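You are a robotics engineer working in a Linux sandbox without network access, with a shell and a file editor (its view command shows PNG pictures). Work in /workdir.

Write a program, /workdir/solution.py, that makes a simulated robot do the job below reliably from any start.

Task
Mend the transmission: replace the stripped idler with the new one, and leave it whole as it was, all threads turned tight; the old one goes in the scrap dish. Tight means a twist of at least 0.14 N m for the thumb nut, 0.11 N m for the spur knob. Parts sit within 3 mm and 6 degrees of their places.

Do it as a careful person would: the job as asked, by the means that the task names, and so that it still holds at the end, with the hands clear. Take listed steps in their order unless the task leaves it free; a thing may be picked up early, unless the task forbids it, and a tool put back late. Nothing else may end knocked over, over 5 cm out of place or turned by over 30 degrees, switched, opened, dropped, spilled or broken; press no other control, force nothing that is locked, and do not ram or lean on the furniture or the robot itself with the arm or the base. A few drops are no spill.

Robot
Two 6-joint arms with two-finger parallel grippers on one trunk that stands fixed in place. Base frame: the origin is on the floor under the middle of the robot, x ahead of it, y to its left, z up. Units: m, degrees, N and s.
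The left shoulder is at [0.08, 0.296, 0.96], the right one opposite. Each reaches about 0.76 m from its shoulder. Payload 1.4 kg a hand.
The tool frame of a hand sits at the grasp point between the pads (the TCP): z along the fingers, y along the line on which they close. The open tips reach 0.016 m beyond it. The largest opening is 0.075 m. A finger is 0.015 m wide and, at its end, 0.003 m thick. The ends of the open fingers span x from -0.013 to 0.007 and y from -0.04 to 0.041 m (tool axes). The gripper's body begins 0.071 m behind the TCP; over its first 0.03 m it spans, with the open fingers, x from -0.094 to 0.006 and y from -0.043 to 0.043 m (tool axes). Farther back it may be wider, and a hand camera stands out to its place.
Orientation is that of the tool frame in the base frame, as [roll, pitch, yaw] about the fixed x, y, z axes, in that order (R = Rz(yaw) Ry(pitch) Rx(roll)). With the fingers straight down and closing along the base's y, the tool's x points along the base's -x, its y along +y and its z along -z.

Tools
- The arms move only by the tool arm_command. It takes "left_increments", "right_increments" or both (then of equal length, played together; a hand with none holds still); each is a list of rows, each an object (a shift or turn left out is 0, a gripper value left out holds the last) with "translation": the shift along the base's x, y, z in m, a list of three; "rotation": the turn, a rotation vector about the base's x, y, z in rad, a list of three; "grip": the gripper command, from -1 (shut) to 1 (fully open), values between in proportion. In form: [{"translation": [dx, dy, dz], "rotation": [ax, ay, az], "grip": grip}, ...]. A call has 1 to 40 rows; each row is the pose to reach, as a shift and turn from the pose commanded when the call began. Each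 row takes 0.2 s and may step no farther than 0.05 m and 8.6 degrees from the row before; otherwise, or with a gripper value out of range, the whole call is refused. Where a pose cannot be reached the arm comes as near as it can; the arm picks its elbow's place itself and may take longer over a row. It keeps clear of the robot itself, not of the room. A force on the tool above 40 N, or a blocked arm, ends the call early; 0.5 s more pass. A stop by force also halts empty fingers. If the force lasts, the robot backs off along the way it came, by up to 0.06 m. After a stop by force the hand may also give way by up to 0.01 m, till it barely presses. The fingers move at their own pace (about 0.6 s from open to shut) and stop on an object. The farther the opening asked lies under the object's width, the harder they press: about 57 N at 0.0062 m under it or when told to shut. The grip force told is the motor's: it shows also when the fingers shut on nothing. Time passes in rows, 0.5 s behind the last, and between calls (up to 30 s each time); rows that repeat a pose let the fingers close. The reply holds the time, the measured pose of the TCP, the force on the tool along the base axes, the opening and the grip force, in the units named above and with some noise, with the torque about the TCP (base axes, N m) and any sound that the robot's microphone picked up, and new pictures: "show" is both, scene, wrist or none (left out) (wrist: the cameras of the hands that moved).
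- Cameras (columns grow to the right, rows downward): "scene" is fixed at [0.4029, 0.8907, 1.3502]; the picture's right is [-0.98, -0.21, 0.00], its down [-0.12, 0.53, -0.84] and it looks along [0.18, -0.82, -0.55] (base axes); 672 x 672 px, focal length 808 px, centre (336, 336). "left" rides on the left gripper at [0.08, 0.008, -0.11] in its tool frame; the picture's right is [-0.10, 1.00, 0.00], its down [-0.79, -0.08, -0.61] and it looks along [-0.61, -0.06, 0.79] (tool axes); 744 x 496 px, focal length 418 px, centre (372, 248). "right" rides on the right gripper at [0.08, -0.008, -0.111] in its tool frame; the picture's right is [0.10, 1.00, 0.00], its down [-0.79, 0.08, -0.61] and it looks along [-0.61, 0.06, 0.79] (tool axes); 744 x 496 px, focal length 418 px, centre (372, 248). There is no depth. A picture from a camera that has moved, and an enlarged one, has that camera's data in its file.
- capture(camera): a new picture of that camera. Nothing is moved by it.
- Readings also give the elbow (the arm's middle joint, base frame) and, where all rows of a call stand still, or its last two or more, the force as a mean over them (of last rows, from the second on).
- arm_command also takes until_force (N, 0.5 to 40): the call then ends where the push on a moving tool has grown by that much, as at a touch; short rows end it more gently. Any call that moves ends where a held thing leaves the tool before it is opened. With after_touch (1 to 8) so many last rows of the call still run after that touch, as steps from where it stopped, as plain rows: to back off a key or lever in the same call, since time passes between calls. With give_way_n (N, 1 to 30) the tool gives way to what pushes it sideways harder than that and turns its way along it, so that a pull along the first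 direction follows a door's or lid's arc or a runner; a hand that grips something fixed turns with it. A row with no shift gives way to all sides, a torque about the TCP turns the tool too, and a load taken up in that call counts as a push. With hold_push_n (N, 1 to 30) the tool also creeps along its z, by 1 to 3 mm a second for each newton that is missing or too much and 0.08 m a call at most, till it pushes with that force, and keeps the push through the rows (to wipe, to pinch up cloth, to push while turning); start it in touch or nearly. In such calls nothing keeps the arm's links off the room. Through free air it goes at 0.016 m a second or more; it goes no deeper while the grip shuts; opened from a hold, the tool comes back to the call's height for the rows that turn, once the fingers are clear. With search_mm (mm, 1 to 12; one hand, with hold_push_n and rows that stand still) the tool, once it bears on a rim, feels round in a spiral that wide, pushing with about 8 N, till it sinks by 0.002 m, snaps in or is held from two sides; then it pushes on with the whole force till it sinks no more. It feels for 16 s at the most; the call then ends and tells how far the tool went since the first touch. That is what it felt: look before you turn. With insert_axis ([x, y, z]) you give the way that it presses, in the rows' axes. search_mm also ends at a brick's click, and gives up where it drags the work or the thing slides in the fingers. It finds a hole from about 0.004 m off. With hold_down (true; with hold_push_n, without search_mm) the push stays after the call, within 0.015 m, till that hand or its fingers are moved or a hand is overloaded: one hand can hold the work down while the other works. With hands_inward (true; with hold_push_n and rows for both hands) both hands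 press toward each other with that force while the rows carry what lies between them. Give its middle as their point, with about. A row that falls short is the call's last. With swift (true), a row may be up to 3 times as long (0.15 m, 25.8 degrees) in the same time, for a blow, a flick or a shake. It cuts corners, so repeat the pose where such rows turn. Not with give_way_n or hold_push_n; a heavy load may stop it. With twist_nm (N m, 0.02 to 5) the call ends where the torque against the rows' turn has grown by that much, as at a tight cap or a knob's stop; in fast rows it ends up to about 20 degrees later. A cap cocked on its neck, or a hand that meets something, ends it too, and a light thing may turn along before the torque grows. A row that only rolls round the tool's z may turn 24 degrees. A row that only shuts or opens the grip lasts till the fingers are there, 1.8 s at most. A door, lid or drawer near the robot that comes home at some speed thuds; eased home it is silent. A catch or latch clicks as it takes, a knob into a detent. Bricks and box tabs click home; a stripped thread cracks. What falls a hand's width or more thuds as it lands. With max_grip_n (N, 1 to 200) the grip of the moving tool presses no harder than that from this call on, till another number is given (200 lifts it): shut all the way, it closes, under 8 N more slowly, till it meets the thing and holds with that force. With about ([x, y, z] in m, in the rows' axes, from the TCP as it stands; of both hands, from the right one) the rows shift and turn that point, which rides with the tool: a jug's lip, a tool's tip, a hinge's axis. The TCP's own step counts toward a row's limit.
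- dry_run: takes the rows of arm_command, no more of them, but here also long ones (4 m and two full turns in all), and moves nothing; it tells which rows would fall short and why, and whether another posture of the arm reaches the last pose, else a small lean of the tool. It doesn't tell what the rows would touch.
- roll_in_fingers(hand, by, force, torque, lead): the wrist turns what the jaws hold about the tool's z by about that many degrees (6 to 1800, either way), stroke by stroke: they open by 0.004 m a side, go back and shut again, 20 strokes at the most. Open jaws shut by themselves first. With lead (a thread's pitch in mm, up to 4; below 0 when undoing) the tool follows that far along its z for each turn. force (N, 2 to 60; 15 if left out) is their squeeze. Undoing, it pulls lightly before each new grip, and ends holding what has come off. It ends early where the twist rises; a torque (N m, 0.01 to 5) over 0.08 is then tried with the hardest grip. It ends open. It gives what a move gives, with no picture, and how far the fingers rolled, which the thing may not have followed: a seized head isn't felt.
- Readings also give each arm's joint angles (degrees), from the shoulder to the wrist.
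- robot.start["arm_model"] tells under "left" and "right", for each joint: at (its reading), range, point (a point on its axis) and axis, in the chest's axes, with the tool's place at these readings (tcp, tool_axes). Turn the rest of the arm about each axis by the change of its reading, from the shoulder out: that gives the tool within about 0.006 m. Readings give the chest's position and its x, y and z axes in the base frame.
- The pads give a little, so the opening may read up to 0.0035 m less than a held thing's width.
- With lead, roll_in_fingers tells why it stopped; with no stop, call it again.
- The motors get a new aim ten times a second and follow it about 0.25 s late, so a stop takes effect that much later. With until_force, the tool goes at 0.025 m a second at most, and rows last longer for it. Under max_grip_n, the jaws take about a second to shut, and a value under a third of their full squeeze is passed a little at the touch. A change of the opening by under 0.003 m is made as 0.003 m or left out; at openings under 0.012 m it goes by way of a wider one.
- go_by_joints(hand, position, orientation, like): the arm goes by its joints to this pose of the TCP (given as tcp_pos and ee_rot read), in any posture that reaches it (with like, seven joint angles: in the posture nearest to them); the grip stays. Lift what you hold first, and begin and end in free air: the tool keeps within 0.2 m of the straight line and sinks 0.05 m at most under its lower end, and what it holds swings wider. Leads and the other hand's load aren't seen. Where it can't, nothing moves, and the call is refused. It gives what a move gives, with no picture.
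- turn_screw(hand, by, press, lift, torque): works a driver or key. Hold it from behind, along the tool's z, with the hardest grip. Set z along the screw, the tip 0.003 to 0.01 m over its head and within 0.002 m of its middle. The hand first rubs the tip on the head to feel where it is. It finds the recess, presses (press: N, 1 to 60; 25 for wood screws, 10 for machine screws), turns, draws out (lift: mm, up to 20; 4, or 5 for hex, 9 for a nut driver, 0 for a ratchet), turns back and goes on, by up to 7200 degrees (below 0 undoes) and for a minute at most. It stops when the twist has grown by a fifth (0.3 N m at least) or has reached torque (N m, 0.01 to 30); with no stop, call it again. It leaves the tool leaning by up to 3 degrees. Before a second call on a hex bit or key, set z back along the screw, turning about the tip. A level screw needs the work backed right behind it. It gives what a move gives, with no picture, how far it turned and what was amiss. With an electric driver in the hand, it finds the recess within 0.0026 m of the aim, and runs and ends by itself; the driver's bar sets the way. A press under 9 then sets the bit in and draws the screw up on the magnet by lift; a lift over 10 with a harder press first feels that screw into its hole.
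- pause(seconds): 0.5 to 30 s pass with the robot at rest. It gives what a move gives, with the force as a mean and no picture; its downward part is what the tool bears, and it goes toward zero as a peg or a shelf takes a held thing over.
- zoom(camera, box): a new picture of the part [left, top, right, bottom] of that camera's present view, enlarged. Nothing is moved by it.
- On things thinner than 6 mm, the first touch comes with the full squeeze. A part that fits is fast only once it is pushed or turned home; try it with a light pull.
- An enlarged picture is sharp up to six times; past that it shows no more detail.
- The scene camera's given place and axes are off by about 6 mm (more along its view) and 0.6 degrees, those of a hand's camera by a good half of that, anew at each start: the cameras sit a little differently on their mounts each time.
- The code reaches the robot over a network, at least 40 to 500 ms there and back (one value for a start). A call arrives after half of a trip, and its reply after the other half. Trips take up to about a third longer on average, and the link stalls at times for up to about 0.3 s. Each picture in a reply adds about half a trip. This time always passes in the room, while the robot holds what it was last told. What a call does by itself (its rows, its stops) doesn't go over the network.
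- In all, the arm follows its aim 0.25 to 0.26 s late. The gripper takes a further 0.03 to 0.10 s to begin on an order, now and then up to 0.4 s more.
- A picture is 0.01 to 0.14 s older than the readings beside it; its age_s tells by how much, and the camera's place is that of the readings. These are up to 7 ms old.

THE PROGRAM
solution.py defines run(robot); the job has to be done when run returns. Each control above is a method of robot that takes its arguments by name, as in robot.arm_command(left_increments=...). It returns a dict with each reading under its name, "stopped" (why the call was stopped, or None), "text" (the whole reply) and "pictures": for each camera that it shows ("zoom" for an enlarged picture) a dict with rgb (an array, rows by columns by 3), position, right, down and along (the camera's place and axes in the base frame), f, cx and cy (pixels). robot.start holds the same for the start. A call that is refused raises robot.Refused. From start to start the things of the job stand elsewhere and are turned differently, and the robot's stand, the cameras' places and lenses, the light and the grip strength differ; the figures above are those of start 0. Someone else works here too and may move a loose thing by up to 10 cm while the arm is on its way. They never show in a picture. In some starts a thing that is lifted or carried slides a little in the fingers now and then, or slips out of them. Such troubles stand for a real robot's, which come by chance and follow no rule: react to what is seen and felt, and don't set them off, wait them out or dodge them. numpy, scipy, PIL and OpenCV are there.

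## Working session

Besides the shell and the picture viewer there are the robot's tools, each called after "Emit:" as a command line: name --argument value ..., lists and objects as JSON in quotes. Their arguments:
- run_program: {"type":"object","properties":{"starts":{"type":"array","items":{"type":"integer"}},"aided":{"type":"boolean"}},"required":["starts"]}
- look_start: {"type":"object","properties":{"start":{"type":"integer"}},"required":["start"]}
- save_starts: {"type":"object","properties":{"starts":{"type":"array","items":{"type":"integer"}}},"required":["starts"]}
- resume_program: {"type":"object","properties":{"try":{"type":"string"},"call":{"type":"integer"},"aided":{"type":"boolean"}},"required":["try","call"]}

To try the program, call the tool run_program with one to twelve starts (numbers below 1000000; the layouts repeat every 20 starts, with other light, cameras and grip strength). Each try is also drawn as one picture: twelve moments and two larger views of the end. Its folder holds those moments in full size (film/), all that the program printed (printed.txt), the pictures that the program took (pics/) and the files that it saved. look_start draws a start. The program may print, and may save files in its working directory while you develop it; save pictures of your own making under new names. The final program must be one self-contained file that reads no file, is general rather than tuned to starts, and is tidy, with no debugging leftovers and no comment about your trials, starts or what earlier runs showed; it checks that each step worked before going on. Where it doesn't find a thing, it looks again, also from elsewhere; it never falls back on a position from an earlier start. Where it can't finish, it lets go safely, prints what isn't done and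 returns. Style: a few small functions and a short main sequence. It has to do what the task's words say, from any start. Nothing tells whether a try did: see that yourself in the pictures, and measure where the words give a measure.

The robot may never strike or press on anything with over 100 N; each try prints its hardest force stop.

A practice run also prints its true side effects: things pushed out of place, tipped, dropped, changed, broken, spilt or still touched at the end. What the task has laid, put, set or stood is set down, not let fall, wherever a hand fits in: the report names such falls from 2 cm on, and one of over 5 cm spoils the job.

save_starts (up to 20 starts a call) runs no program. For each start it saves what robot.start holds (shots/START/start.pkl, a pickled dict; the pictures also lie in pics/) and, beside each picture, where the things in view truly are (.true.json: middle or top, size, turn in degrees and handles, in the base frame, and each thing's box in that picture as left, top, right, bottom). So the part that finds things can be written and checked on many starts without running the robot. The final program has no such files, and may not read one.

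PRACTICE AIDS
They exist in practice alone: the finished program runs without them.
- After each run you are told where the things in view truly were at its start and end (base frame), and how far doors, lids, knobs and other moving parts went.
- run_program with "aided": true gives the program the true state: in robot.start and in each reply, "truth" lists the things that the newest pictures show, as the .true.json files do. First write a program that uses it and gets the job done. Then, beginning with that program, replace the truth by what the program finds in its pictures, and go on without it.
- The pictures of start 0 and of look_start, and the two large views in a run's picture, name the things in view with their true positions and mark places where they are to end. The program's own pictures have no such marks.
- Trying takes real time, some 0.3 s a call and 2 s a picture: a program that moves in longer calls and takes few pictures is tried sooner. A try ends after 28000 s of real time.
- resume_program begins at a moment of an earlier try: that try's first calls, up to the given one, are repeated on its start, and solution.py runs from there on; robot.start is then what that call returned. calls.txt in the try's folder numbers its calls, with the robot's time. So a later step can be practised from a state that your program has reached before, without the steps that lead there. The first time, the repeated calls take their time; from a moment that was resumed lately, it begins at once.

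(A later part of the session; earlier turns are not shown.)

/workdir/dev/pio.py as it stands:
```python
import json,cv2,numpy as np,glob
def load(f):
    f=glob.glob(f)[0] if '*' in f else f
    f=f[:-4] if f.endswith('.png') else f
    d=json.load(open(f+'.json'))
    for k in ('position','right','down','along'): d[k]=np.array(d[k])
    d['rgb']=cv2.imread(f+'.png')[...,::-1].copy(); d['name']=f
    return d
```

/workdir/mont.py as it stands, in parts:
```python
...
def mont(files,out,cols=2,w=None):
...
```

View /workdir/pics/m.png

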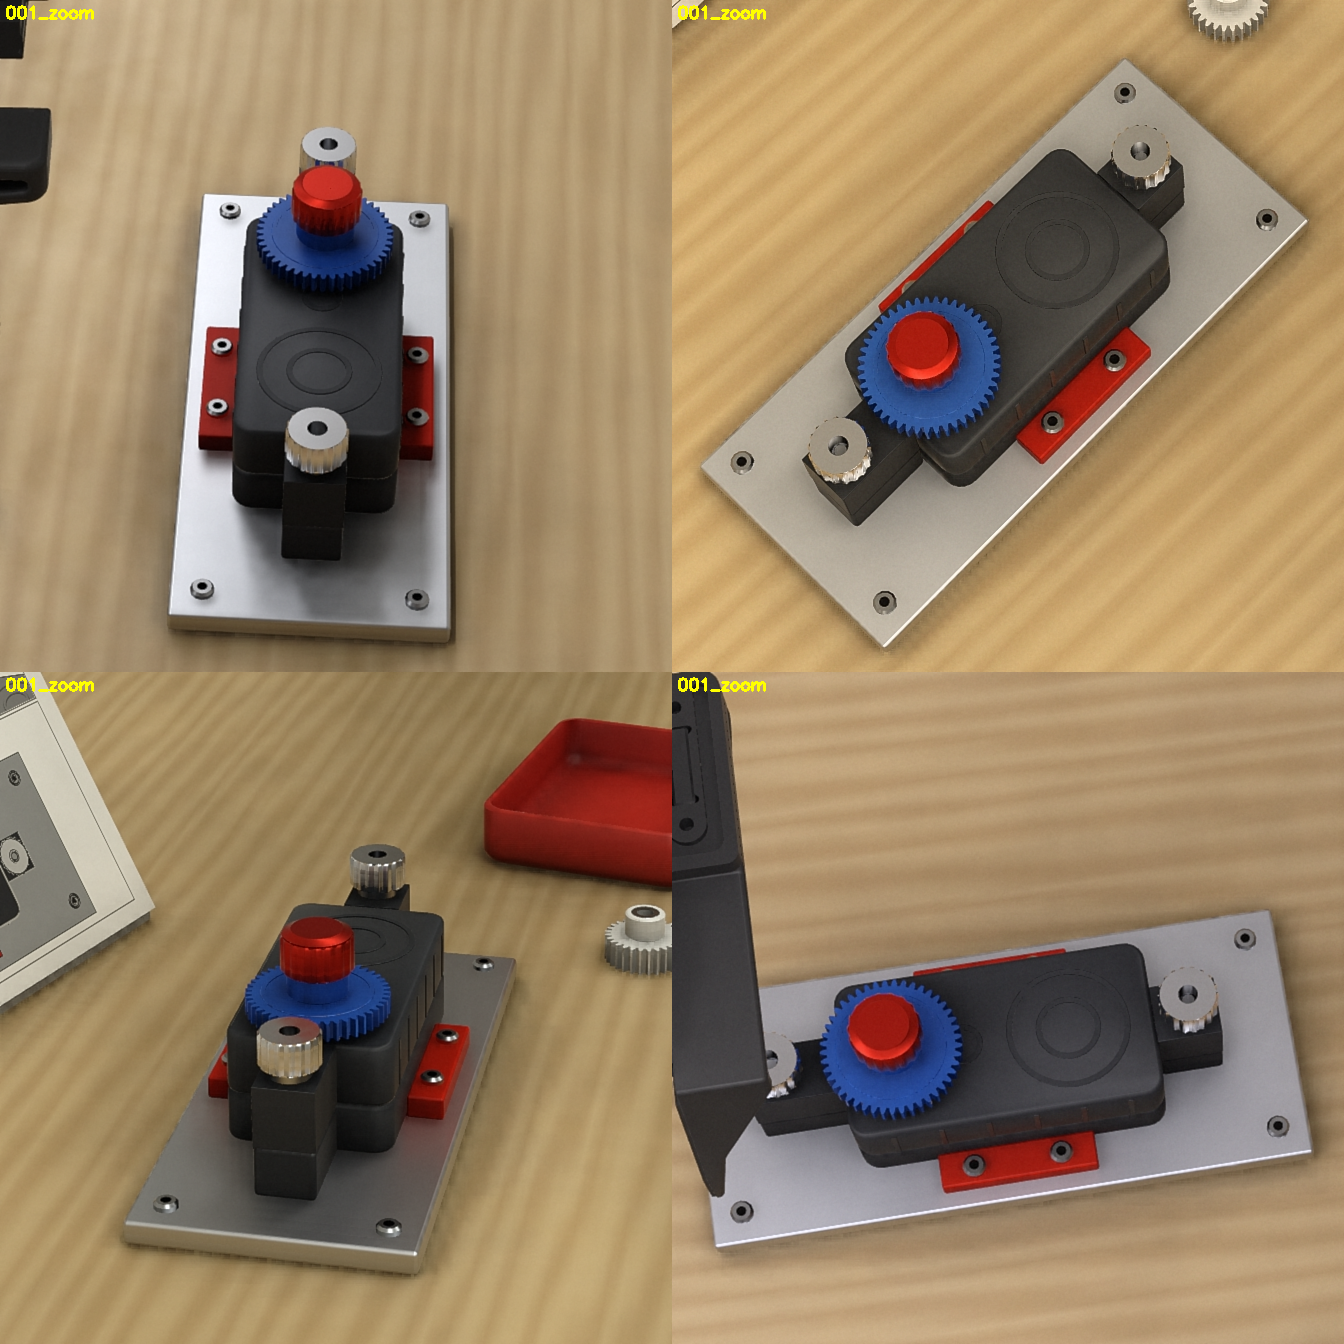

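```bash
cd /workdir; cat > dev/vis.py <<'EOF'
import cv2
import numpy as np
from scipy.spatial.transform import Rotation

MM = 1e-3
X, Y, Z = np.eye(3)


def pose(position=(0, 0, 0), rotation=np.eye(3)):
    matrix = np.eye(4)
    matrix[:3, :3], matrix[:3, 3] = rotation, position
    return matrix


def turn(vector):
    return Rotation.from_rotvec(vector).as_matrix()


def turn_of(matrix):
    return Rotation.from_matrix(matrix[:3, :3]).as_rotvec()


def apply(matrix, points):
    return np.asarray(points) @ matrix[:3, :3].T + matrix[:3, 3]


inv, norm = np.linalg.inv, np.linalg.norm

WOOD, GREY, BLACK, RED, BLUE, WHITE, METAL, HOLE, BRASS = range(9)
# lightness, red against green, yellow against blue
COLOURS = np.array([(0, .2, .55), (0, 0, 0), (-1.2, 0, 0), (-.6, 1.6, .8), (-.8, -.7, -1.1),
                    (.3, 0, .1), (np.nan,) * 3, (-1.8, 0, 0), (-.1, .3, 1.)])


class Prism:
    """An upright convex solid, given in mm, with the colours of its top and its sides."""

    def __init__(self, outline, low, high, top, side=None, sharp=True):
        self.outline, self.low, self.high = np.array(outline) * MM, low * MM, high * MM
        self.top, self.side, self.sharp = top, top if side is None else side, sharp
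        self.sides = np.roll(self.outline, -1, 0) - self.outline
        outward = self.sides[:, ::-1] * (1, -1) / norm(self.sides, axis=1)[:, None]
        self.normals = np.vstack([Z, -Z, np.c_[outward, np.zeros(len(outward))]])
        self.offsets = np.r_[self.high, -self.low, (outward * self.outline).sum(1)]

    def corners(self):
        return np.vstack([np.c_[self.outline, np.full(len(self.outline), z)] for z in (self.low, self.high)])

    def hit(self, eye, rays):
        """How far along each ray the solid is met, and the colour there."""
        rate = rays @ self.normals.T
        reach = (self.offsets - self.normals @ eye) / np.where(rate == 0, 1e-12, rate)
        entry = np.where(rate < 0, reach, -np.inf)
        near, far = entry.max(1), np.where(rate >= 0, reach, np.inf).min(1)
        return np.where((near < far) & (near > 0), near, np.inf), np.where(entry.argmax(1) == 0, self.top, self.side)

    def edges(self, eye, spacing):
        """Points on the rims and on the upright contours, with their directions."""
        lengths = norm(self.sides, axis=1)
        ends = np.cumsum(lengths)
        along = np.linspace(0, ends[-1], max(12, int(ends[-1] / spacing)), endpoint=False) + 1e-4
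        i = np.searchsorted(ends, along)
        way = self.sides[i] / lengths[i, None]
        rim = self.outline[i] + way * (along - ends[i] + lengths[i])[:, None]
        levels = (self.high, self.low) if self.high - self.low > 0.5 * MM else (self.high,)
        rows = [np.c_[rim, np.full(len(rim), z), way, np.zeros(len(rim))] for z in levels]
        facing = self.normals[2:] @ eye > self.offsets[2:]
        heights = np.arange(self.low + spacing / 2, self.high, spacing)
        rows += [[*corner, z, *Z] for corner in self.outline[facing != np.roll(facing, 1)] for z in heights]
        return np.vstack(rows)


def block(x, y, half_x, half_y, *rest, radius=0., **more):
    steps = np.linspace(0, 90, 5) if radius else [45]
    signs = ((1, 1), (-1, 1), (-1, -1), (1, -1))
    return Prism([(x + sx * (half_x - radius) + radius * np.cos(a), y + sy * (half_y - radius) + radius * np.sin(a))
                  for k, (sx, sy) in enumerate(signs) for a in np.radians(np.add(steps, 90 * k))], *rest, **more)


def disc(x, y, radius, *rest, **more):
    angles = np.linspace(0, 2 * np.pi, 32 if radius > 5 else 16, endpoint=False)
    return Prism(np.c_[x + radius * np.cos(angles), y + radius * np.sin(angles)], *rest, **more)


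def cast(solids, eye, rays, ground):
    hits = [solid.hit(eye, rays) for solid in solids]
    depth, colour = np.array([h[0] for h in hits]), np.array([h[1] for h in hits])
    first = depth.argmin(0), np.arange(len(rays))
    return depth[first], np.where(np.isfinite(depth[first]), colour[first], ground), first[0]


class Picture:
    def __init__(self, shot):
        self.rgb, self.f = shot['rgb'], shot['f']
        self.centre = np.array([shot['cx'], shot['cy']]) - 0.5
        axes = np.c_[shot['right'], shot['down'], shot['along']]
        self.pose = pose(shot['position'], Rotation.from_matrix(axes).as_matrix())
        smooth = cv2.GaussianBlur(self.rgb.astype(np.float32), (0, 0), 0.8)
        r, g, b = np.moveaxis(smooth / (smooth.mean(2, keepdims=True) + 20), 2, 0)
        light = np.sqrt(smooth.mean(2) / np.percentile(smooth.mean(2), 70))
        self.features = np.dstack([2.5 * light, r - g, (r + g) / 2 - b]).astype(np.float32)
        self.free = np.ones(self.rgb.shape[:2], np.uint8)

    def project(self, points):
        return self.f * points[..., :2] / np.maximum(points[..., 2:], 1e-3) + self.centre

    def rays(self, pixels):
        pixels = np.asarray(pixels, float)
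        return np.concatenate([(pixels - self.centre) / self.f, np.ones_like(pixels[..., :1])], -1)

    def sample(self, image, pixels):
        pixels = pixels.astype(np.float32)
        return cv2.remap(image, pixels[..., 0], pixels[..., 1], cv2.INTER_LINEAR, borderMode=cv2.BORDER_REPLICATE)

    def shows(self, pixels, margin=3):
        inside = ((pixels > margin) & (pixels < np.array(self.free.shape[::-1]) - margin - 1)).all(-1)
        return inside & (self.sample(self.free, pixels[None])[0] > 0)

    def across(self, view, edges):
        """Where edge points appear, and the picture's direction across each."""
        at = self.project(apply(view, edges[:, :3]))
        way = self.project(apply(view, edges[:, :3] + 1e-4 * edges[:, 3:6])) - at
        return at, way[:, ::-1] * (1, -1) / (norm(way, axis=1)[:, None] + 1e-9)


def seen_edges(picture, view, solids, ground):
    """Model edges that should show: point, direction, and the change of colour across them."""
    eye = inv(view)[:3, 3]
    spacing = np.clip(5 * norm(eye) / picture.f, 0.6 * MM, 3 * MM)
    edges = np.vstack([solid.edges(eye, spacing) for solid in solids if solid.sharp])
    at, normal = picture.across(view, edges)
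    keep = picture.shows(at)
    keep[keep] = cast(solids, eye, edges[keep, :3] - eye, ground)[0] > 0.997
    edges, at, normal = edges[keep], at[keep], normal[keep]
    before, after = (cast(solids, eye, picture.rays(at + s * normal) @ view[:3, :3], ground)[1] for s in (-1, 1))
    change = COLOURS[after] - COLOURS[before]
    return np.c_[edges, change / (norm(change, axis=1)[:, None] + 1e-9)][before != after]


def edge_strength(slopes, change):
    signed = (slopes * np.nan_to_num(change)).sum(-1)
    return np.where(np.isnan(change[..., 0]), norm(slopes, axis=-1), signed)


def match(picture, view, edges, reach):
    """For each edge point the offset in pixels of the likeliest edge in the picture, and its weight."""
    at, normal = picture.across(view, edges)
    steps = np.arange(-reach - 2, reach + 3)
    line = at[:, None] + steps[:, None] * normal[:, None]
    profile = sum(picture.sample(picture.features, line + s * normal[:, None, ::-1] * (1, -1)) for s in (-1.5, 0, 1.5)) / 3
    strength = edge_strength(profile[:, 2:] - profile[:, :-2], edges[:, None, 6:])
    left, mid, right = strength[:, :-2], strength[:, 1:-1], strength[:, 2:]
    merit = np.where((mid >= left) & (mid > right), mid, 0) * np.exp(-(steps[2:-2] / reach) ** 2)
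    best = np.arange(len(edges)), merit.argmax(1)
    left, mid, right = left[best], mid[best], right[best]
    offset = steps[2:-2][best[1]] + np.clip((right - left) / (2 * (2 * mid - left - right) + 1e-9), -1, 1)
    return at, normal, offset, np.clip((mid - 0.03) / 0.08, 0, 1) * (merit[best] > 0) * picture.shows(at)


def best_shift(picture, view, edges, reach):
    """Turns the camera to the shift of the picture at which most model edges find their match."""
    at, normal = picture.across(view, edges)
    step = max(1., reach / 16)
    smooth = cv2.GaussianBlur(picture.features, (0, 0), step)
    line = np.arange(-reach, reach + 1, step)
    shifts = np.stack(np.meshgrid(line, line), -1).reshape(-1, 2)
    pick = slice(None, None, 1 + len(at) // 300)
    before, after = (picture.sample(smooth, (at + s * step * normal)[pick, None] + shifts) for s in (-1, 1))
    score = np.tanh(edge_strength(after - before, edges[pick, None, 6:]) / 0.3).mean(0)
    shift = shifts[(score - 0.03 * (norm(shifts, axis=1) / reach) ** 2).argmax()]
    old, new = picture.rays([at.mean(0), at.mean(0) + shift])
    return pose(rotation=turn(np.cross(old, new) / norm(old) / norm(new))) @ view


def fit(picture, solids, guess, pivot, spread, search, ground=WOOD):
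    """The pose of a model in the camera's frame, and the share of its edges that were found.

    spread is how far the guess may be off (m, rad about pivot); search is the same in pixels.
    """
    view = guess
    edges = seen_edges(picture, view, solids, ground)
    if len(edges) < 20:
        return guess, 0.
    view = best_shift(picture, view, edges, search)
    prior = np.diag(np.repeat(spread, 3) ** -2.)
    for reach in (10, 10, 7, 5, 4, 3, 3):
        if reach in (10, 4):
            edges = seen_edges(picture, view, solids, ground)
        if len(edges) < 20:
            return guess, 0.
        at, normal, offset, weight = match(picture, view, edges, reach)
        points, centre = apply(view, edges[:, :3]), apply(view, pivot)
        rate = np.c_[normal, -(normal * points[:, :2]).sum(1) / points[:, 2]] * (picture.f / points[:, 2:])
        rate = np.c_[rate, np.cross(points - centre, rate)]
        drift = np.r_[centre - apply(guess, pivot), turn_of(view @ inv(guess))]
        step = np.zeros(6)
        for scale in (reach, reach / 2, reach / 3, reach / 4):
            trust = 0.1 * weight / (1 + ((offset - rate @ step) / scale) ** 2) ** 2
            step = np.linalg.solve(rate.T * trust @ rate + prior, rate.T @ (trust * offset) - prior @ drift)
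        view = pose(centre + step[:3], turn(step[3:])) @ pose(-centre) @ view
    return view, np.mean((weight > 0.3) & (abs(offset - rate @ step) < 1.5))
EOF
cat > dev/dbg.py <<'EOF'
from vis import *
def overlay(pic,view,solids,ground=WOOD,k=2,crop=None,allp=False):
    im=cv2.resize(pic.rgb[...,::-1],None,fx=k,fy=k,interpolation=cv2.INTER_CUBIC)
    im=(255*(im/255.)**0.7).astype(np.uint8)
    im[cv2.resize(pic.free,None,fx=k,fy=k)==0]//=np.uint8(2)
    e=seen_edges(pic,view,solids,ground)
    if len(e):
        at,n,off,w=match(pic,view,e,3)
        for a,o,ww in zip(at,off,w):
            cv2.circle(im,tuple(np.round(((a+.5)*k-.5)*16).astype(int)),16,(0,255,0) if ww>.3 and abs(o)<1.5 else (255,0,255),-1,cv2.LINE_AA,4)
    if crop is not None: im=im[crop[1]*k:crop[3]*k,crop[0]*k:crop[2]*k]
    return im
EOF
cat > dev/fitmodel.py <<'EOF'
import sys; sys.path.insert(0,'dev'); sys.path.insert(0,'.')
from pio import *; from vis import *; from dbg import *; from mont import mont
import time
from scipy.optimize import least_squares
np.set_printoptions(precision=2,suppress=True,linewidth=160)
M=dict(py=-2,phx=45,phy=104,pz=6,hy=-4,hhx=27,hhy=53,hr=6,lx=10,ly=80,cx=40,cy=-5,chy=27,cz=15,sx=35,sy=94,sz=8.5,sr=1.7,kx=34,ky=15,kz=17.5,nr=10,nz=61,nb=3,kr=12,ktz=76,kbz=63,hz=45.5,nlz=48)
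def model(M):
    m=type('m',(),M)
    S=[block(0,m.py,m.phx,m.phy,0,m.pz,GREY,WOOD),block(0,m.hy,m.hhx,m.hhy,m.pz,m.hz,BLACK,radius=m.hr),block(0,0,m.lx,m.ly,m.pz,46,BLACK),
       block(0,m.cy,m.cx,m.chy,m.pz,m.cz,RED)]
    for a in (1,-1):
        for b in (1,-1):
            S+=[disc(a*m.sx,m.py+b*m.sy,m.sr,m.sz-.1,m.sz,HOLE),disc(a*m.kx,m.cy+b*m.ky,m.sr,m.kz-.1,m.kz,HOLE)]
        S+=[disc(0,70*a,m.nr,m.nlz,m.nz,METAL),disc(0,70*a,m.nb,m.nz,m.nz+.02,HOLE)]
    S+=[disc(0,30,23,49,55,BLUE,sharp=False),disc(0,30,9,55,63,BLUE),disc(0,30,m.kr,m.kbz,m.ktz,RED)]
    return S
V=[('runs/005_start1/pics/001_zoom',(0.41,0.102)),('runs/005_start10/pics/001_zoom',(0.51,0.052)),('runs/005_start15/pics/001_zoom',(0.41,0.252)),('runs/005_start17/pics/001_zoom',(0.41,0.152)),('runs/002_start2/pics/008_zoom',(0.51,0.102))]
V+=[(f'runs/004_start3/pics/00{k}_zoom',(0.51,0.202)) for k in (2,4,7,9)]
V+=[(f'runs/003_start9/pics/00{k}_left',(0.41,0.202)) for k in (1,4,5,8)]
pics=[Picture(load(f)) for f,_ in V]
G=[inv(p.pose)@pose((*c,0.74)) for p,(f,c) in zip(pics,V)]
S=model(M); views=[]
for p,g in zip(pics,G):
    t=time.time(); v,q=fit(p,S,g,np.array([0,0,.04]),(0.01,0.05),64); views.append(v)
    E=p.pose@v; print(round(q,2),round(time.time()-t,2),np.degrees(turn_of(E)))
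names=list(M)
for it in range(8):
    S=model(M); rows=[];rhs=[];W=[]
    for i,(p,v) in enumerate(zip(pics,views)):
        e=seen_edges(p,v,S,WOOD); at,n,off,w=match(p,v,e,6 if it<4 else 3)
        pts=apply(v,e[:,:3]); rate=np.c_[n,-(n*pts[:,:2]).sum(1)/pts[:,2]]*(p.f/pts[:,2:])
        J=np.zeros((len(e),len(names)+6*len(pics)))
        J[:,len(names)+6*i:len(names)+6*i+6]=np.c_[rate,np.cross(pts-v[:3,3],rate)]*1e-3
        eye=inv(v)[:3,3]; sp=np.clip(5*norm(eye)/p.f,.6e-3,3e-3)
        base=[s.edges(eye,sp) for s in S if s.sharp]; B=np.vstack(base)
        from scipy.spatial import cKDTree
        idx=cKDTree(B).query(e[:,:6])[1]
        for j,k in enumerate(names):
            M2=dict(M);M2[k]+=1e-4
            b2=[s.edges(eye,sp) for s in model(M2) if s.sharp]
            D=np.vstack([(y-x)[:,:3]/1e-4 if x.shape==y.shape else x[:,:3]*0 for x,y in zip(base,b2)])
            D[norm(D,axis=1)>5e-3*30]=0
            J[:,j]=((D[idx]@v[:3,:3].T)*rate).sum(1)
        rows.append(J);rhs.append(off);W.append(w)
    J=np.vstack(rows);r=np.concatenate(rhs);w=np.concatenate(W)
    reg=np.r_[np.full(len(names),1.),np.full(6*len(pics),1e-3)]; reg[names.index('nz')]=1e4
    x=np.zeros(J.shape[1])
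    for sc in (4,2,1.5,1):
        t=w/(1+((r-J@x)/sc)**2)**2
        x=np.linalg.solve(J.T*t@J+np.diag(reg),J.T@(t*r))
    for j,k in enumerate(names): M[k]+=x[j]
    for i in range(len(pics)):
        s=x[len(names)+6*i:][:6]*1e-3;c=views[i][:3,3]
        views[i]=pose(c+s[:3],turn(s[3:]))@pose(-c)@views[i]
    print(np.median(abs(r-J@x)))
print({k:round(float(v),2) for k,v in M.items()})
for p,v,(f,c) in zip(pics,views,V): E=p.pose@v; print(np.degrees(turn_of(E)),(apply(E,[0,0,.05])-(*c,.79))*1e3)
S=model(M)
mont([overlay(pics[i],views[i],S,k=1) for i in (0,1,2,4,6,7,8,10,11)],'pics/m.png',3)
EOF
python3 dev/fitmodel.py
```

```text
0.62 0.11 [-1.42 -0.4   0.22]
0.63 0.13 [-0.05 -1.43 -0.31]
0.56 0.13 [-0.09 -0.07 -0.82]
0.57 0.13 [ 0.56 -0.71  0.18]
0.57 0.13 [ 1.15 -1.6  -0.08]
0.56 0.1 [1.36 0.99 2.12]
0.54 0.09 [0.2  2.79 2.18]
0.56 0.09 [0.26 1.37 1.7 ]
0.55 0.09 [ 1.2  -0.17  2.27]
0.76 0.07 [ 2.47 -1.23 -1.04]
0.67 0.06 [ 2.92 -0.52 -0.52]
0.62 0.08 [ 1.38 -1.33 -1.12]
0.59 0.08 [ 3.03 -2.05  0.2 ]
0.4173768902098991
0.36963089811473965
0.36310403706941335
0.36016285733351483
0.35361219953344497
0.3491277223684309
0.34759504857802825
0.3468286626352546
{'py': -1.88, 'phx': 45.71, 'phy': 103.7, 'pz': 7.49, 'hy': -5.0, 'hhx': 27.03, 'hhy': 52.64, 'hr': 6.02, 'lx': 9.31, 'ly': 79.63, 'cx': 39.32, 'cy': -4.98, 'chy': 26.53, 'cz': 15.98, 'sx': 34.91, 'sy': 92.88, 'sz': 10.72, 'sr': 1.42, 'kx': 33.98, 'ky': 14.99, 'kz': 18.7, 'nr': 9.71, 'nz': 60.99, 'nb': 3.07, 'kr': 11.54, 'ktz': 75.32, 'kbz': 64.14, 'hz': 45.31, 'nlz': 50.24}
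[-0.47 -0.42  0.2 ] [-5.82 -0.34 -7.87]
[ 0.08 -0.03 -0.31] [ 4.13 -0.08  1.2 ]
[ 0.45  0.69 -0.04] [-1.45 12.32 -2.34]
[0.47 0.81 0.16] [-14.83  10.24  -5.31]
[ 0.23 -0.21 -0.59] [11.54 -8.34 10.72]
[1.16 1.98 2.08] [-1.86  7.92 -6.28]
[0.25 1.64 2.23] [ 3.    7.48 -9.34]
[0.99 2.13 2.36] [ 2.17  4.21 -7.55]
[0.65 1.57 2.1 ] [-3.19  8.22 -5.32]
[ 2.26 -1.   -0.89] [3.35 2.85 0.55]
[ 2.36 -0.9  -0.22] [ 1.58  1.21 -0.92]
[ 2.42 -0.34 -0.11] [-0.47  1.97 -2.28]
[ 2.14 -1.85 -0.37] [4.82 0.42 5.36]
```

View /workdir/pics/m.png

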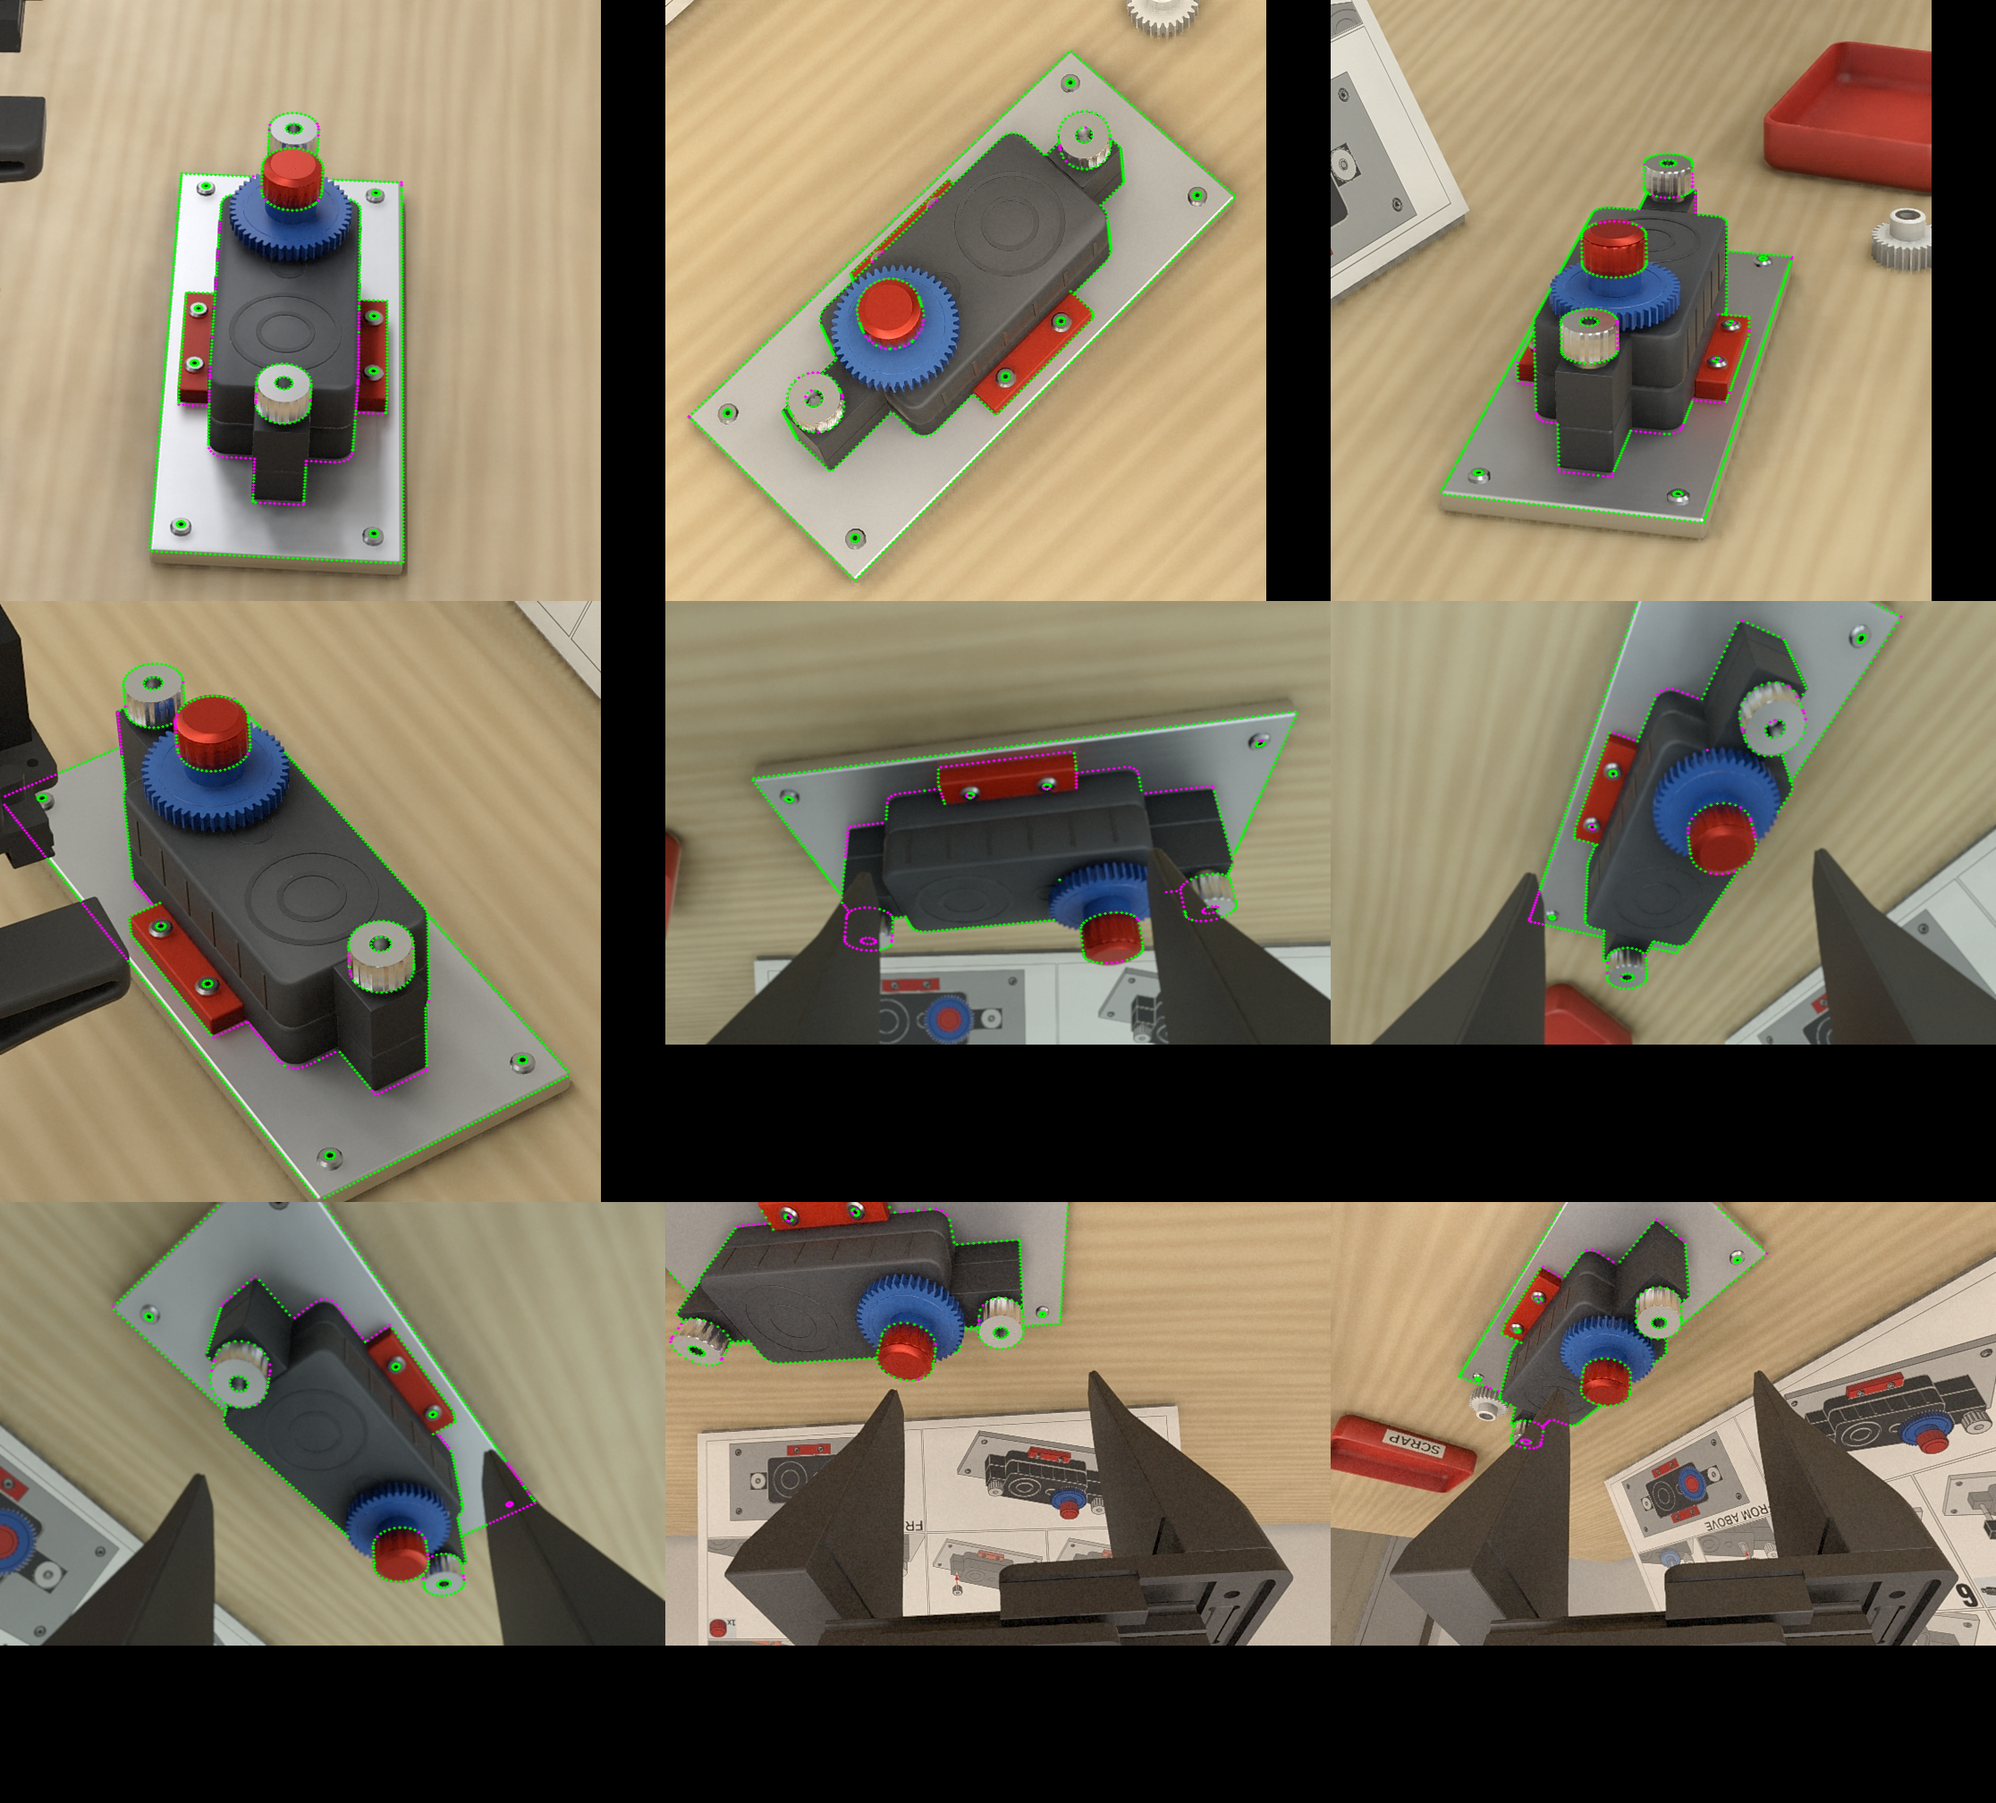

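```bash
cd /workdir; python3 - <<'EOF'
import re
s=open('dev/fitmodel.py').read()
s=s.replace("M=dict(py=-2,phx=45,phy=104,pz=6,hy=-4,hhx=27,hhy=53,hr=6,lx=10,ly=80,cx=40,cy=-5,chy=27,cz=15,sx=35,sy=94,sz=8.5,sr=1.7,kx=34,ky=15,kz=17.5,nr=10,nz=61,nb=3,kr=12,ktz=76,kbz=63,hz=45.5,nlz=48)",
"M=dict(bz=8.5,cbz=8.5,lz=46,py=-2,phx=45.7,phy=103.7,pz=7.5,hy=-5,hhx=27,hhy=52.7,hr=6,lx=9.5,ly=80,cx=39.3,cy=-5,chy=26.5,cz=16,sx=35,sy=93,sz=10.7,sr=1.5,kx=34,ky=15,kz=18.7,nr=9.7,nz=61,nb=3,kr=11.6,ktz=75.5,kbz=64,hz=45.5,nlz=50)")
s=s.replace("m.hhy,m.pz,m.hz","m.hhy,m.bz,m.hz").replace("m.ly,m.pz,46","m.ly,m.bz,m.lz").replace("m.chy,m.pz,m.cz","m.chy,m.cbz,m.cz")
s=s.replace("mont([overlay(pics[i],views[i],S,k=1) for i in (0,1,2,4,6,7,8,10,11)],'pics/m.png',3)","mont([overlay(pics[2],views[2],S,k=2,crop=(100,150,540,620)),overlay(pics[6],views[6],S,k=2,crop=(250,80,744,420))],'pics/m.png',2)")
open('dev/fitmodel.py','w').write(s)
EOF
python3 dev/fitmodel.py | tail -15
```

```text
0.27282376438228206
{'bz': 9.38, 'cbz': 9.02, 'lz': 45.97, 'py': -1.91, 'phx': 45.7, 'phy': 103.68, 'pz': 7.49, 'hy': -4.98, 'hhx': 27.21, 'hhy': 52.73, 'hr': 6.51, 'lx': 9.69, 'ly': 79.58, 'cx': 39.54, 'cy': -5.0, 'chy': 26.6, 'cz': 15.77, 'sx': 34.92, 'sy': 92.88, 'sz': 10.78, 'sr': 1.41, 'kx': 33.93, 'ky': 14.98, 'kz': 18.73, 'nr': 9.73, 'nz': 61.0, 'nb': 3.07, 'kr': 11.56, 'ktz': 75.36, 'kbz': 64.2, 'hz': 45.13, 'nlz': 50.34}
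[-0.43 -0.41  0.19] [-5.83  0.11 -8.33]
[ 0.09 -0.11 -0.31] [ 4.   -0.04  1.28]
[ 0.44  0.63 -0.02] [-1.58 12.51 -2.28]
[0.49 0.76 0.17] [-14.9   10.24  -5.4 ]
[ 0.22 -0.25 -0.6 ] [11.46 -8.39 10.76]
[1.19 1.94 2.09] [-1.86  7.9  -6.27]
[0.27 1.59 2.25] [ 3.    7.47 -9.32]
[1.   2.11 2.4 ] [ 2.1   4.33 -7.45]
[0.59 1.54 2.03] [-3.16  8.27 -5.43]
[ 2.29 -1.   -0.87] [3.33 2.84 0.52]
[ 2.4  -0.86 -0.1 ] [ 1.45  1.26 -0.85]
[ 2.47 -0.35 -0.06] [-0.54  2.1  -2.25]
[ 2.1  -1.83 -0.44] [4.76 0.35 5.4 ]
```

View /workdir/pics/m.png

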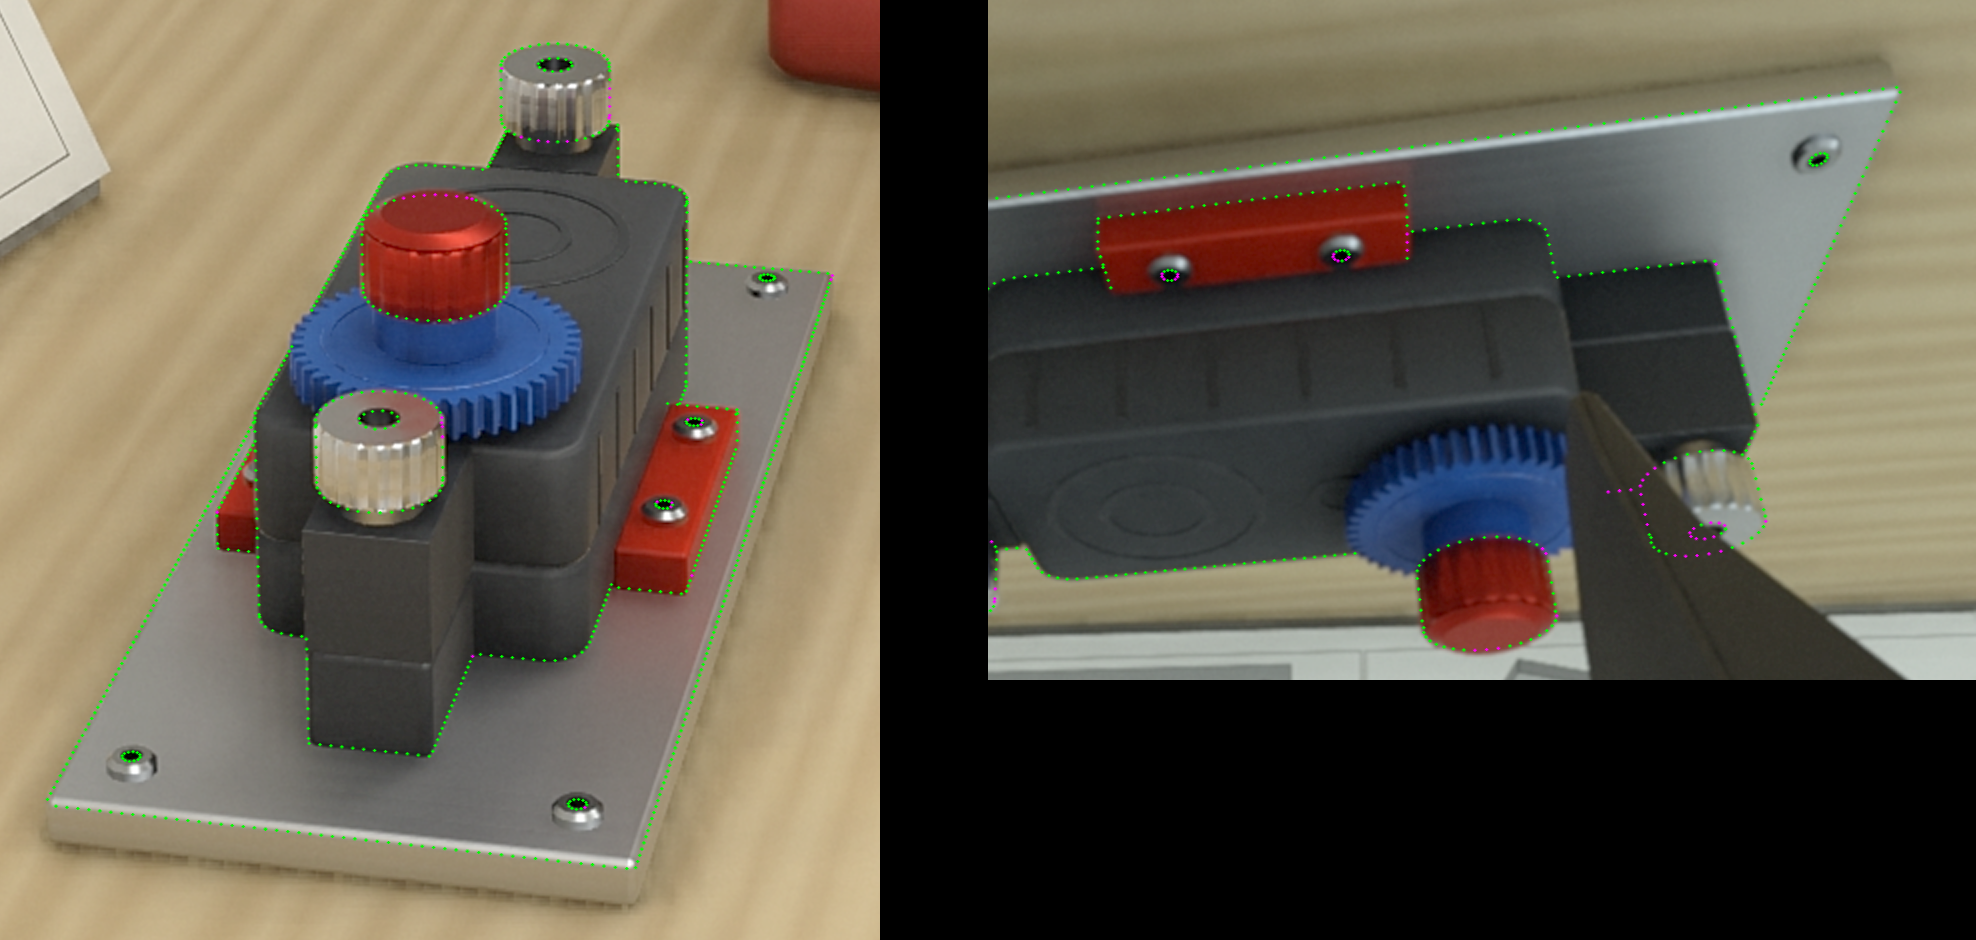

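```bash
cd /workdir; cat > dev/fing.py <<'EOF'
import sys; sys.path.insert(0,'dev'); sys.path.insert(0,'.')
from pio import *; from vis import *; import pickle
np.set_printoptions(precision=2,suppress=True,linewidth=160)
def toolpose(r,side): return pose(r[side+'_tcp_pos'],Rotation.from_euler('xyz',r[side+'_ee_rot'],degrees=True).as_matrix())
tips={'left':[],'right':[]}
for s in range(20):
    d=pickle.load(open(f'shots/{s}/start.pkl','rb'))
    for side in tips:
        p=Picture(d['pictures'][side]); C=inv(toolpose(d,side))@p.pose
        if s<2: print(side,C[:3,3]*1e3,C[:3,:3].T.ravel())
        g=cv2.resize(cv2.GaussianBlur(p.rgb.max(2).astype(np.float32),(0,0),.6),None,fx=4,fy=4,interpolation=cv2.INTER_CUBIC)
        out=[]
        for sg in (-1,1):
            uv=p.project(apply(inv(C),[0,sg*.039,.016]))
            x0,y0=((uv-[22,25])*4).astype(int); sub=g[y0:y0+260,x0:x0+176]
            bg=np.median(sub[:30]); fg=np.percentile(sub[-40:],15)
            if bg<90 or sub[:30].min()<0.6*bg: break
            m=(sub<(bg+fg)/2).astype(np.uint8); n,lab=cv2.connectedComponents(m); l=np.bincount(lab[-1][lab[-1]>0]).argmax()
            ys,xs=np.nonzero(lab==l); k=ys<ys.min()+6
            out.append((np.array([xs[k].mean()+x0,ys.min()+y0])+.5)/4-.5)
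        if len(out)==2:
            a,b=p.rays(out)@C[:3,:3].T
            l=np.linalg.lstsq(np.c_[-a,b],[0,d[side+'_grip_width']+.003,0],rcond=None)
            mid=C[:3,3]+(a*l[0][0]+b*l[0][1])/2
            if l[1][0]<(1.5e-3)**2: tips[side].append(mid*1e3)
for s in tips: t=np.array(tips[s]); print(s,len(t),t.mean(0),np.median(t,0),t.std(0))
L=pickle.load(open('runs/004_start3/log.pkl','rb'))
im=np.full((900,900,3),255,np.uint8)
for k in range(-40,41,10):
    cv2.line(im,(450+k*10,0),(450+k*10,900),(200,200,200));
for k in range(-60,30,10): cv2.line(im,(0,650+k*10),(900,650+k*10),(200,200,200))
cv2.circle(im,(450,650),4,(0,0,0),-1)
for name,r,col in (('019',L[-2]['r'],(255,0,0)),('022',L[-1]['r'],(0,0,255))):
    p=Picture(load(f'runs/004_start3/pics/{name}_zoom')); C=inv(toolpose(r,'left'))@p.pose; w=r['left_grip_width']
    g=cv2.GaussianBlur(p.rgb.max(2).astype(np.float32),(0,0),1); m=g<95
    if name=='019':
        a,b=p.rays([(120,116),(671,70)])@C[:3,:3].T
        l=np.linalg.lstsq(np.c_[-a,b],[0,.075,0],rcond=None); mid=C[:3,3]+(a*l[0][0]+b*l[0][1])/2; print(w,'corner',mid*1e3)
    for sg in (-1,1):
        pts=[]
        for v in range(60,496,3):
            row=m[v,390:] if sg>0 else m[v,:390][::-1]
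            if row.any():
                i=row.argmax(); pts.append((390+i-.5 if sg>0 else 389-i+.5,v))
        ry=p.rays(pts)@C[:3,:3].T; o=C[:3,3]-[0,mid[1],0]
        P=o+ry*((sg*w/2-o[1])/ry[:,1])[:,None]
        if name=='022' and sg>0: print(P[::8,[0,2]].T*1e3)
        for q in P: cv2.circle(im,(int(450+q[0]*1e4),int(650+q[2]*1e4)),2,col if sg>0 else (col[0],160,col[2]),-1)
cv2.imwrite('pics/m.png',im)
EOF
python3 dev/fing.py
```

```text
left [  79.84    8.5  -110.89] [-0.1   1.    0.   -0.79 -0.08 -0.61 -0.61 -0.06  0.79]
right [  80.32   -8.21 -110.97] [ 0.1   1.    0.   -0.79  0.08 -0.61 -0.61  0.06  0.79]
left [  80.67    8.35 -111.21] [-0.1   1.   -0.   -0.79 -0.08 -0.61 -0.61 -0.06  0.79]
right [  80.32   -8.29 -111.02] [ 0.1   1.   -0.   -0.79  0.08 -0.61 -0.61  0.06  0.79]
left 9 [ 3.71  0.87 17.68] [ 3.89  0.93 17.25] [1.93 1.42 1.74]
right 8 [ 5.94 -0.28 13.99] [ 5.88 -0.62 12.47] [2.71 2.55 4.41]
0.022 corner [ 2.68  2.71 19.99]
[[  6.7    0.08  -3.44  -7.41  -9.63 -12.2  -14.38 -16.54 -19.08 -20.8  -22.9  -24.56 -26.19 -27.79 -29.36 -30.91 -32.86 -34.36]
 [ 13.99  19.22  18.78  18.88  16.22  14.11  11.48   8.88   6.8    3.75   1.22  -1.73  -4.64  -7.49 -10.3  -13.05 -15.39 -18.07]]
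```

```bash
cd /workdir; python3 - <<'EOF'
s=open('dev/vis.py').read()
s=s.replace('''def fit(picture, solids, guess, pivot, spread, search, ground=WOOD):''','''def fit(picture, edges_from, guess, pivot, spread, search):''').replace("seen_edges(picture, view, solids, ground)\n    if len","edges_from(view)\n    if len").replace("edges = seen_edges(picture, view, solids, ground)\n        if","edges = edges_from(view)\n        if")
open('dev/vis.py','w').write(s)
EOF
cat > dev/fing.py <<'EOF'
import sys; sys.path.insert(0,'dev'); sys.path.insert(0,'.')
from pio import *; from vis import *; import pickle
np.set_printoptions(precision=2,suppress=True,linewidth=160)
def toolpose(r,side): return pose(r[side+'_tcp_pos'],Rotation.from_euler('xyz',r[side+'_ee_rot'],degrees=True).as_matrix())
L=pickle.load(open('runs/004_start3/log.pkl','rb'))
r=L[-1]['r']
pz=Picture(load(f'runs/004_start3/pics/022_zoom')); C=inv(toolpose(r,'left'))@pz.pose; w=.075
off=np.array([2.68,2.71,19.99])-[5,0,16]
o=C[:3,3]-off*1e-3
p=Picture(load(f'runs/004_start3/pics/020_left'))
for p,K in ((pz,1),(p,4)):
  g=cv2.GaussianBlur(p.rgb.max(2).astype(np.float32),(0,0),.7)
  if K>1: g=cv2.resize(g,None,fx=K,fy=K,interpolation=cv2.INTER_CUBIC)
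  m=g<88
  for sg in (-1,1):
    inner=[];outer=[]
    for v in (range(60,496,12) if K==1 else range(4*185,4*345,32)):
        c=390*K
        row=m[v,c:] if sg>0 else m[v,:c][::-1]
        if row.any():
            i=row.argmax(); inner.append((c+i-.5 if sg>0 else c-1-i+.5,v))
            j=i+(~row[i:]).argmax()
            if j>i: outer.append((c+j-.5 if sg>0 else c-1-j+.5,v))
    f=lambda a:(np.array(a)+.5)/K-.5
    ry=p.rays(f(inner))@C[:3,:3].T
    P=o+ry*((sg*w/2-o[1])/ry[:,1])[:,None]; print('inner',sg,np.round(P[::2][:,[0,2]]*1e3,1).tolist())
    ry=p.rays(f(outer))@C[:3,:3].T
    P=o+ry*((.005-o[0])/ry[:,0])[:,None]; P[:,1]=abs(P[:,1])-w/2; print('outer',sg,np.round(P[:,[1,2]]*1e3,1).tolist())
EOF
python3 dev/fing.py
```

```text
inner -1 [[24.2, -8.0], [20.2, -6.6], [2.1, 16.6], [-2.0, 16.8], [-5.7, 16.1], [-8.2, 13.6], [-10.6, 11.1], [-12.8, 8.2], [-15.2, 5.8], [-17.6, 3.4], [-19.6, 0.6], [-21.3, -2.5], [-23.3, -5.3], [-24.9, -8.3], [-26.8, -10.9], [-28.4, -13.8], [-30.3, -16.4], [-31.8, -19.2]]
outer -1 [[16.0, 27.6], [15.1, 24.0], [13.4, 20.5], [3.4, 15.7], [4.0, 12.7], [4.5, 9.8], [7.6, 7.4], [6.3, 4.4], [6.0, 1.7], [6.6, -0.9]]
inner 1 [[5.0, 15.5], [1.2, 15.6], [-2.3, 15.2], [-6.0, 14.7], [-8.2, 12.0], [-10.8, 9.9], [-13.0, 7.3], [-15.1, 4.7], [-17.3, 2.1], [-19.4, -0.5], [-21.1, -3.4], [-22.7, -6.4], [-24.8, -8.8], [-26.4, -11.7], [-27.9, -14.5], [-29.5, -17.3], [-31.0, -20.0], [-32.9, -22.3]]
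outer 1 [[3.6, 14.9], [4.0, 11.7], [4.5, 8.5], [5.1, 5.5], [5.5, 2.6]]
inner -1 [[23.1, -7.1], [2.6, 16.1], [-4.5, 15.9], [-9.1, 11.9], [-13.3, 7.4], [-17.1, 2.7], [-20.7, -2.2], [-23.8, -7.5], [-26.7, -12.5], [-30.1, -17.1]]
outer -1 [[15.9, 26.3], [13.2, 20.0], [3.8, 13.0], [8.0, 8.4], [5.8, 3.1], [50.4, 4.4], [85.4, 4.3], [83.5, -0.6], [82.7, -5.1], [82.3, -9.3], [81.9, -13.4], [15.3, -24.3], [15.5, -27.7], [16.6, -30.8], [18.9, -33.7], [19.7, -36.6], [20.8, -39.4], [21.3, -42.1], [22.4, -44.7]]
inner 1 [[8.8, 10.1], [-0.5, 14.9], [-6.3, 13.1], [-10.4, 8.8], [-14.5, 4.5], [-18.5, 0.3], [-21.4, -5.1], [-24.5, -10.0], [-27.2, -15.1], [-30.1, -19.7]]
outer 1 [[2.9, 16.3], [4.1, 10.5], [5.0, 5.1], [5.9, 0.0], [6.7, -4.8], [7.5, -9.3], [8.9, -13.7], [10.6, -17.9], [12.3, -21.9], [13.8, -25.6], [15.3, -29.2], [16.7, -32.6], [18.0, -35.9], [19.3, -38.9], [20.4, -41.9], [21.6, -44.7], [22.6, -47.4], [23.1, -49.9], [23.5, -52.3], [23.5, -54.6]]
```

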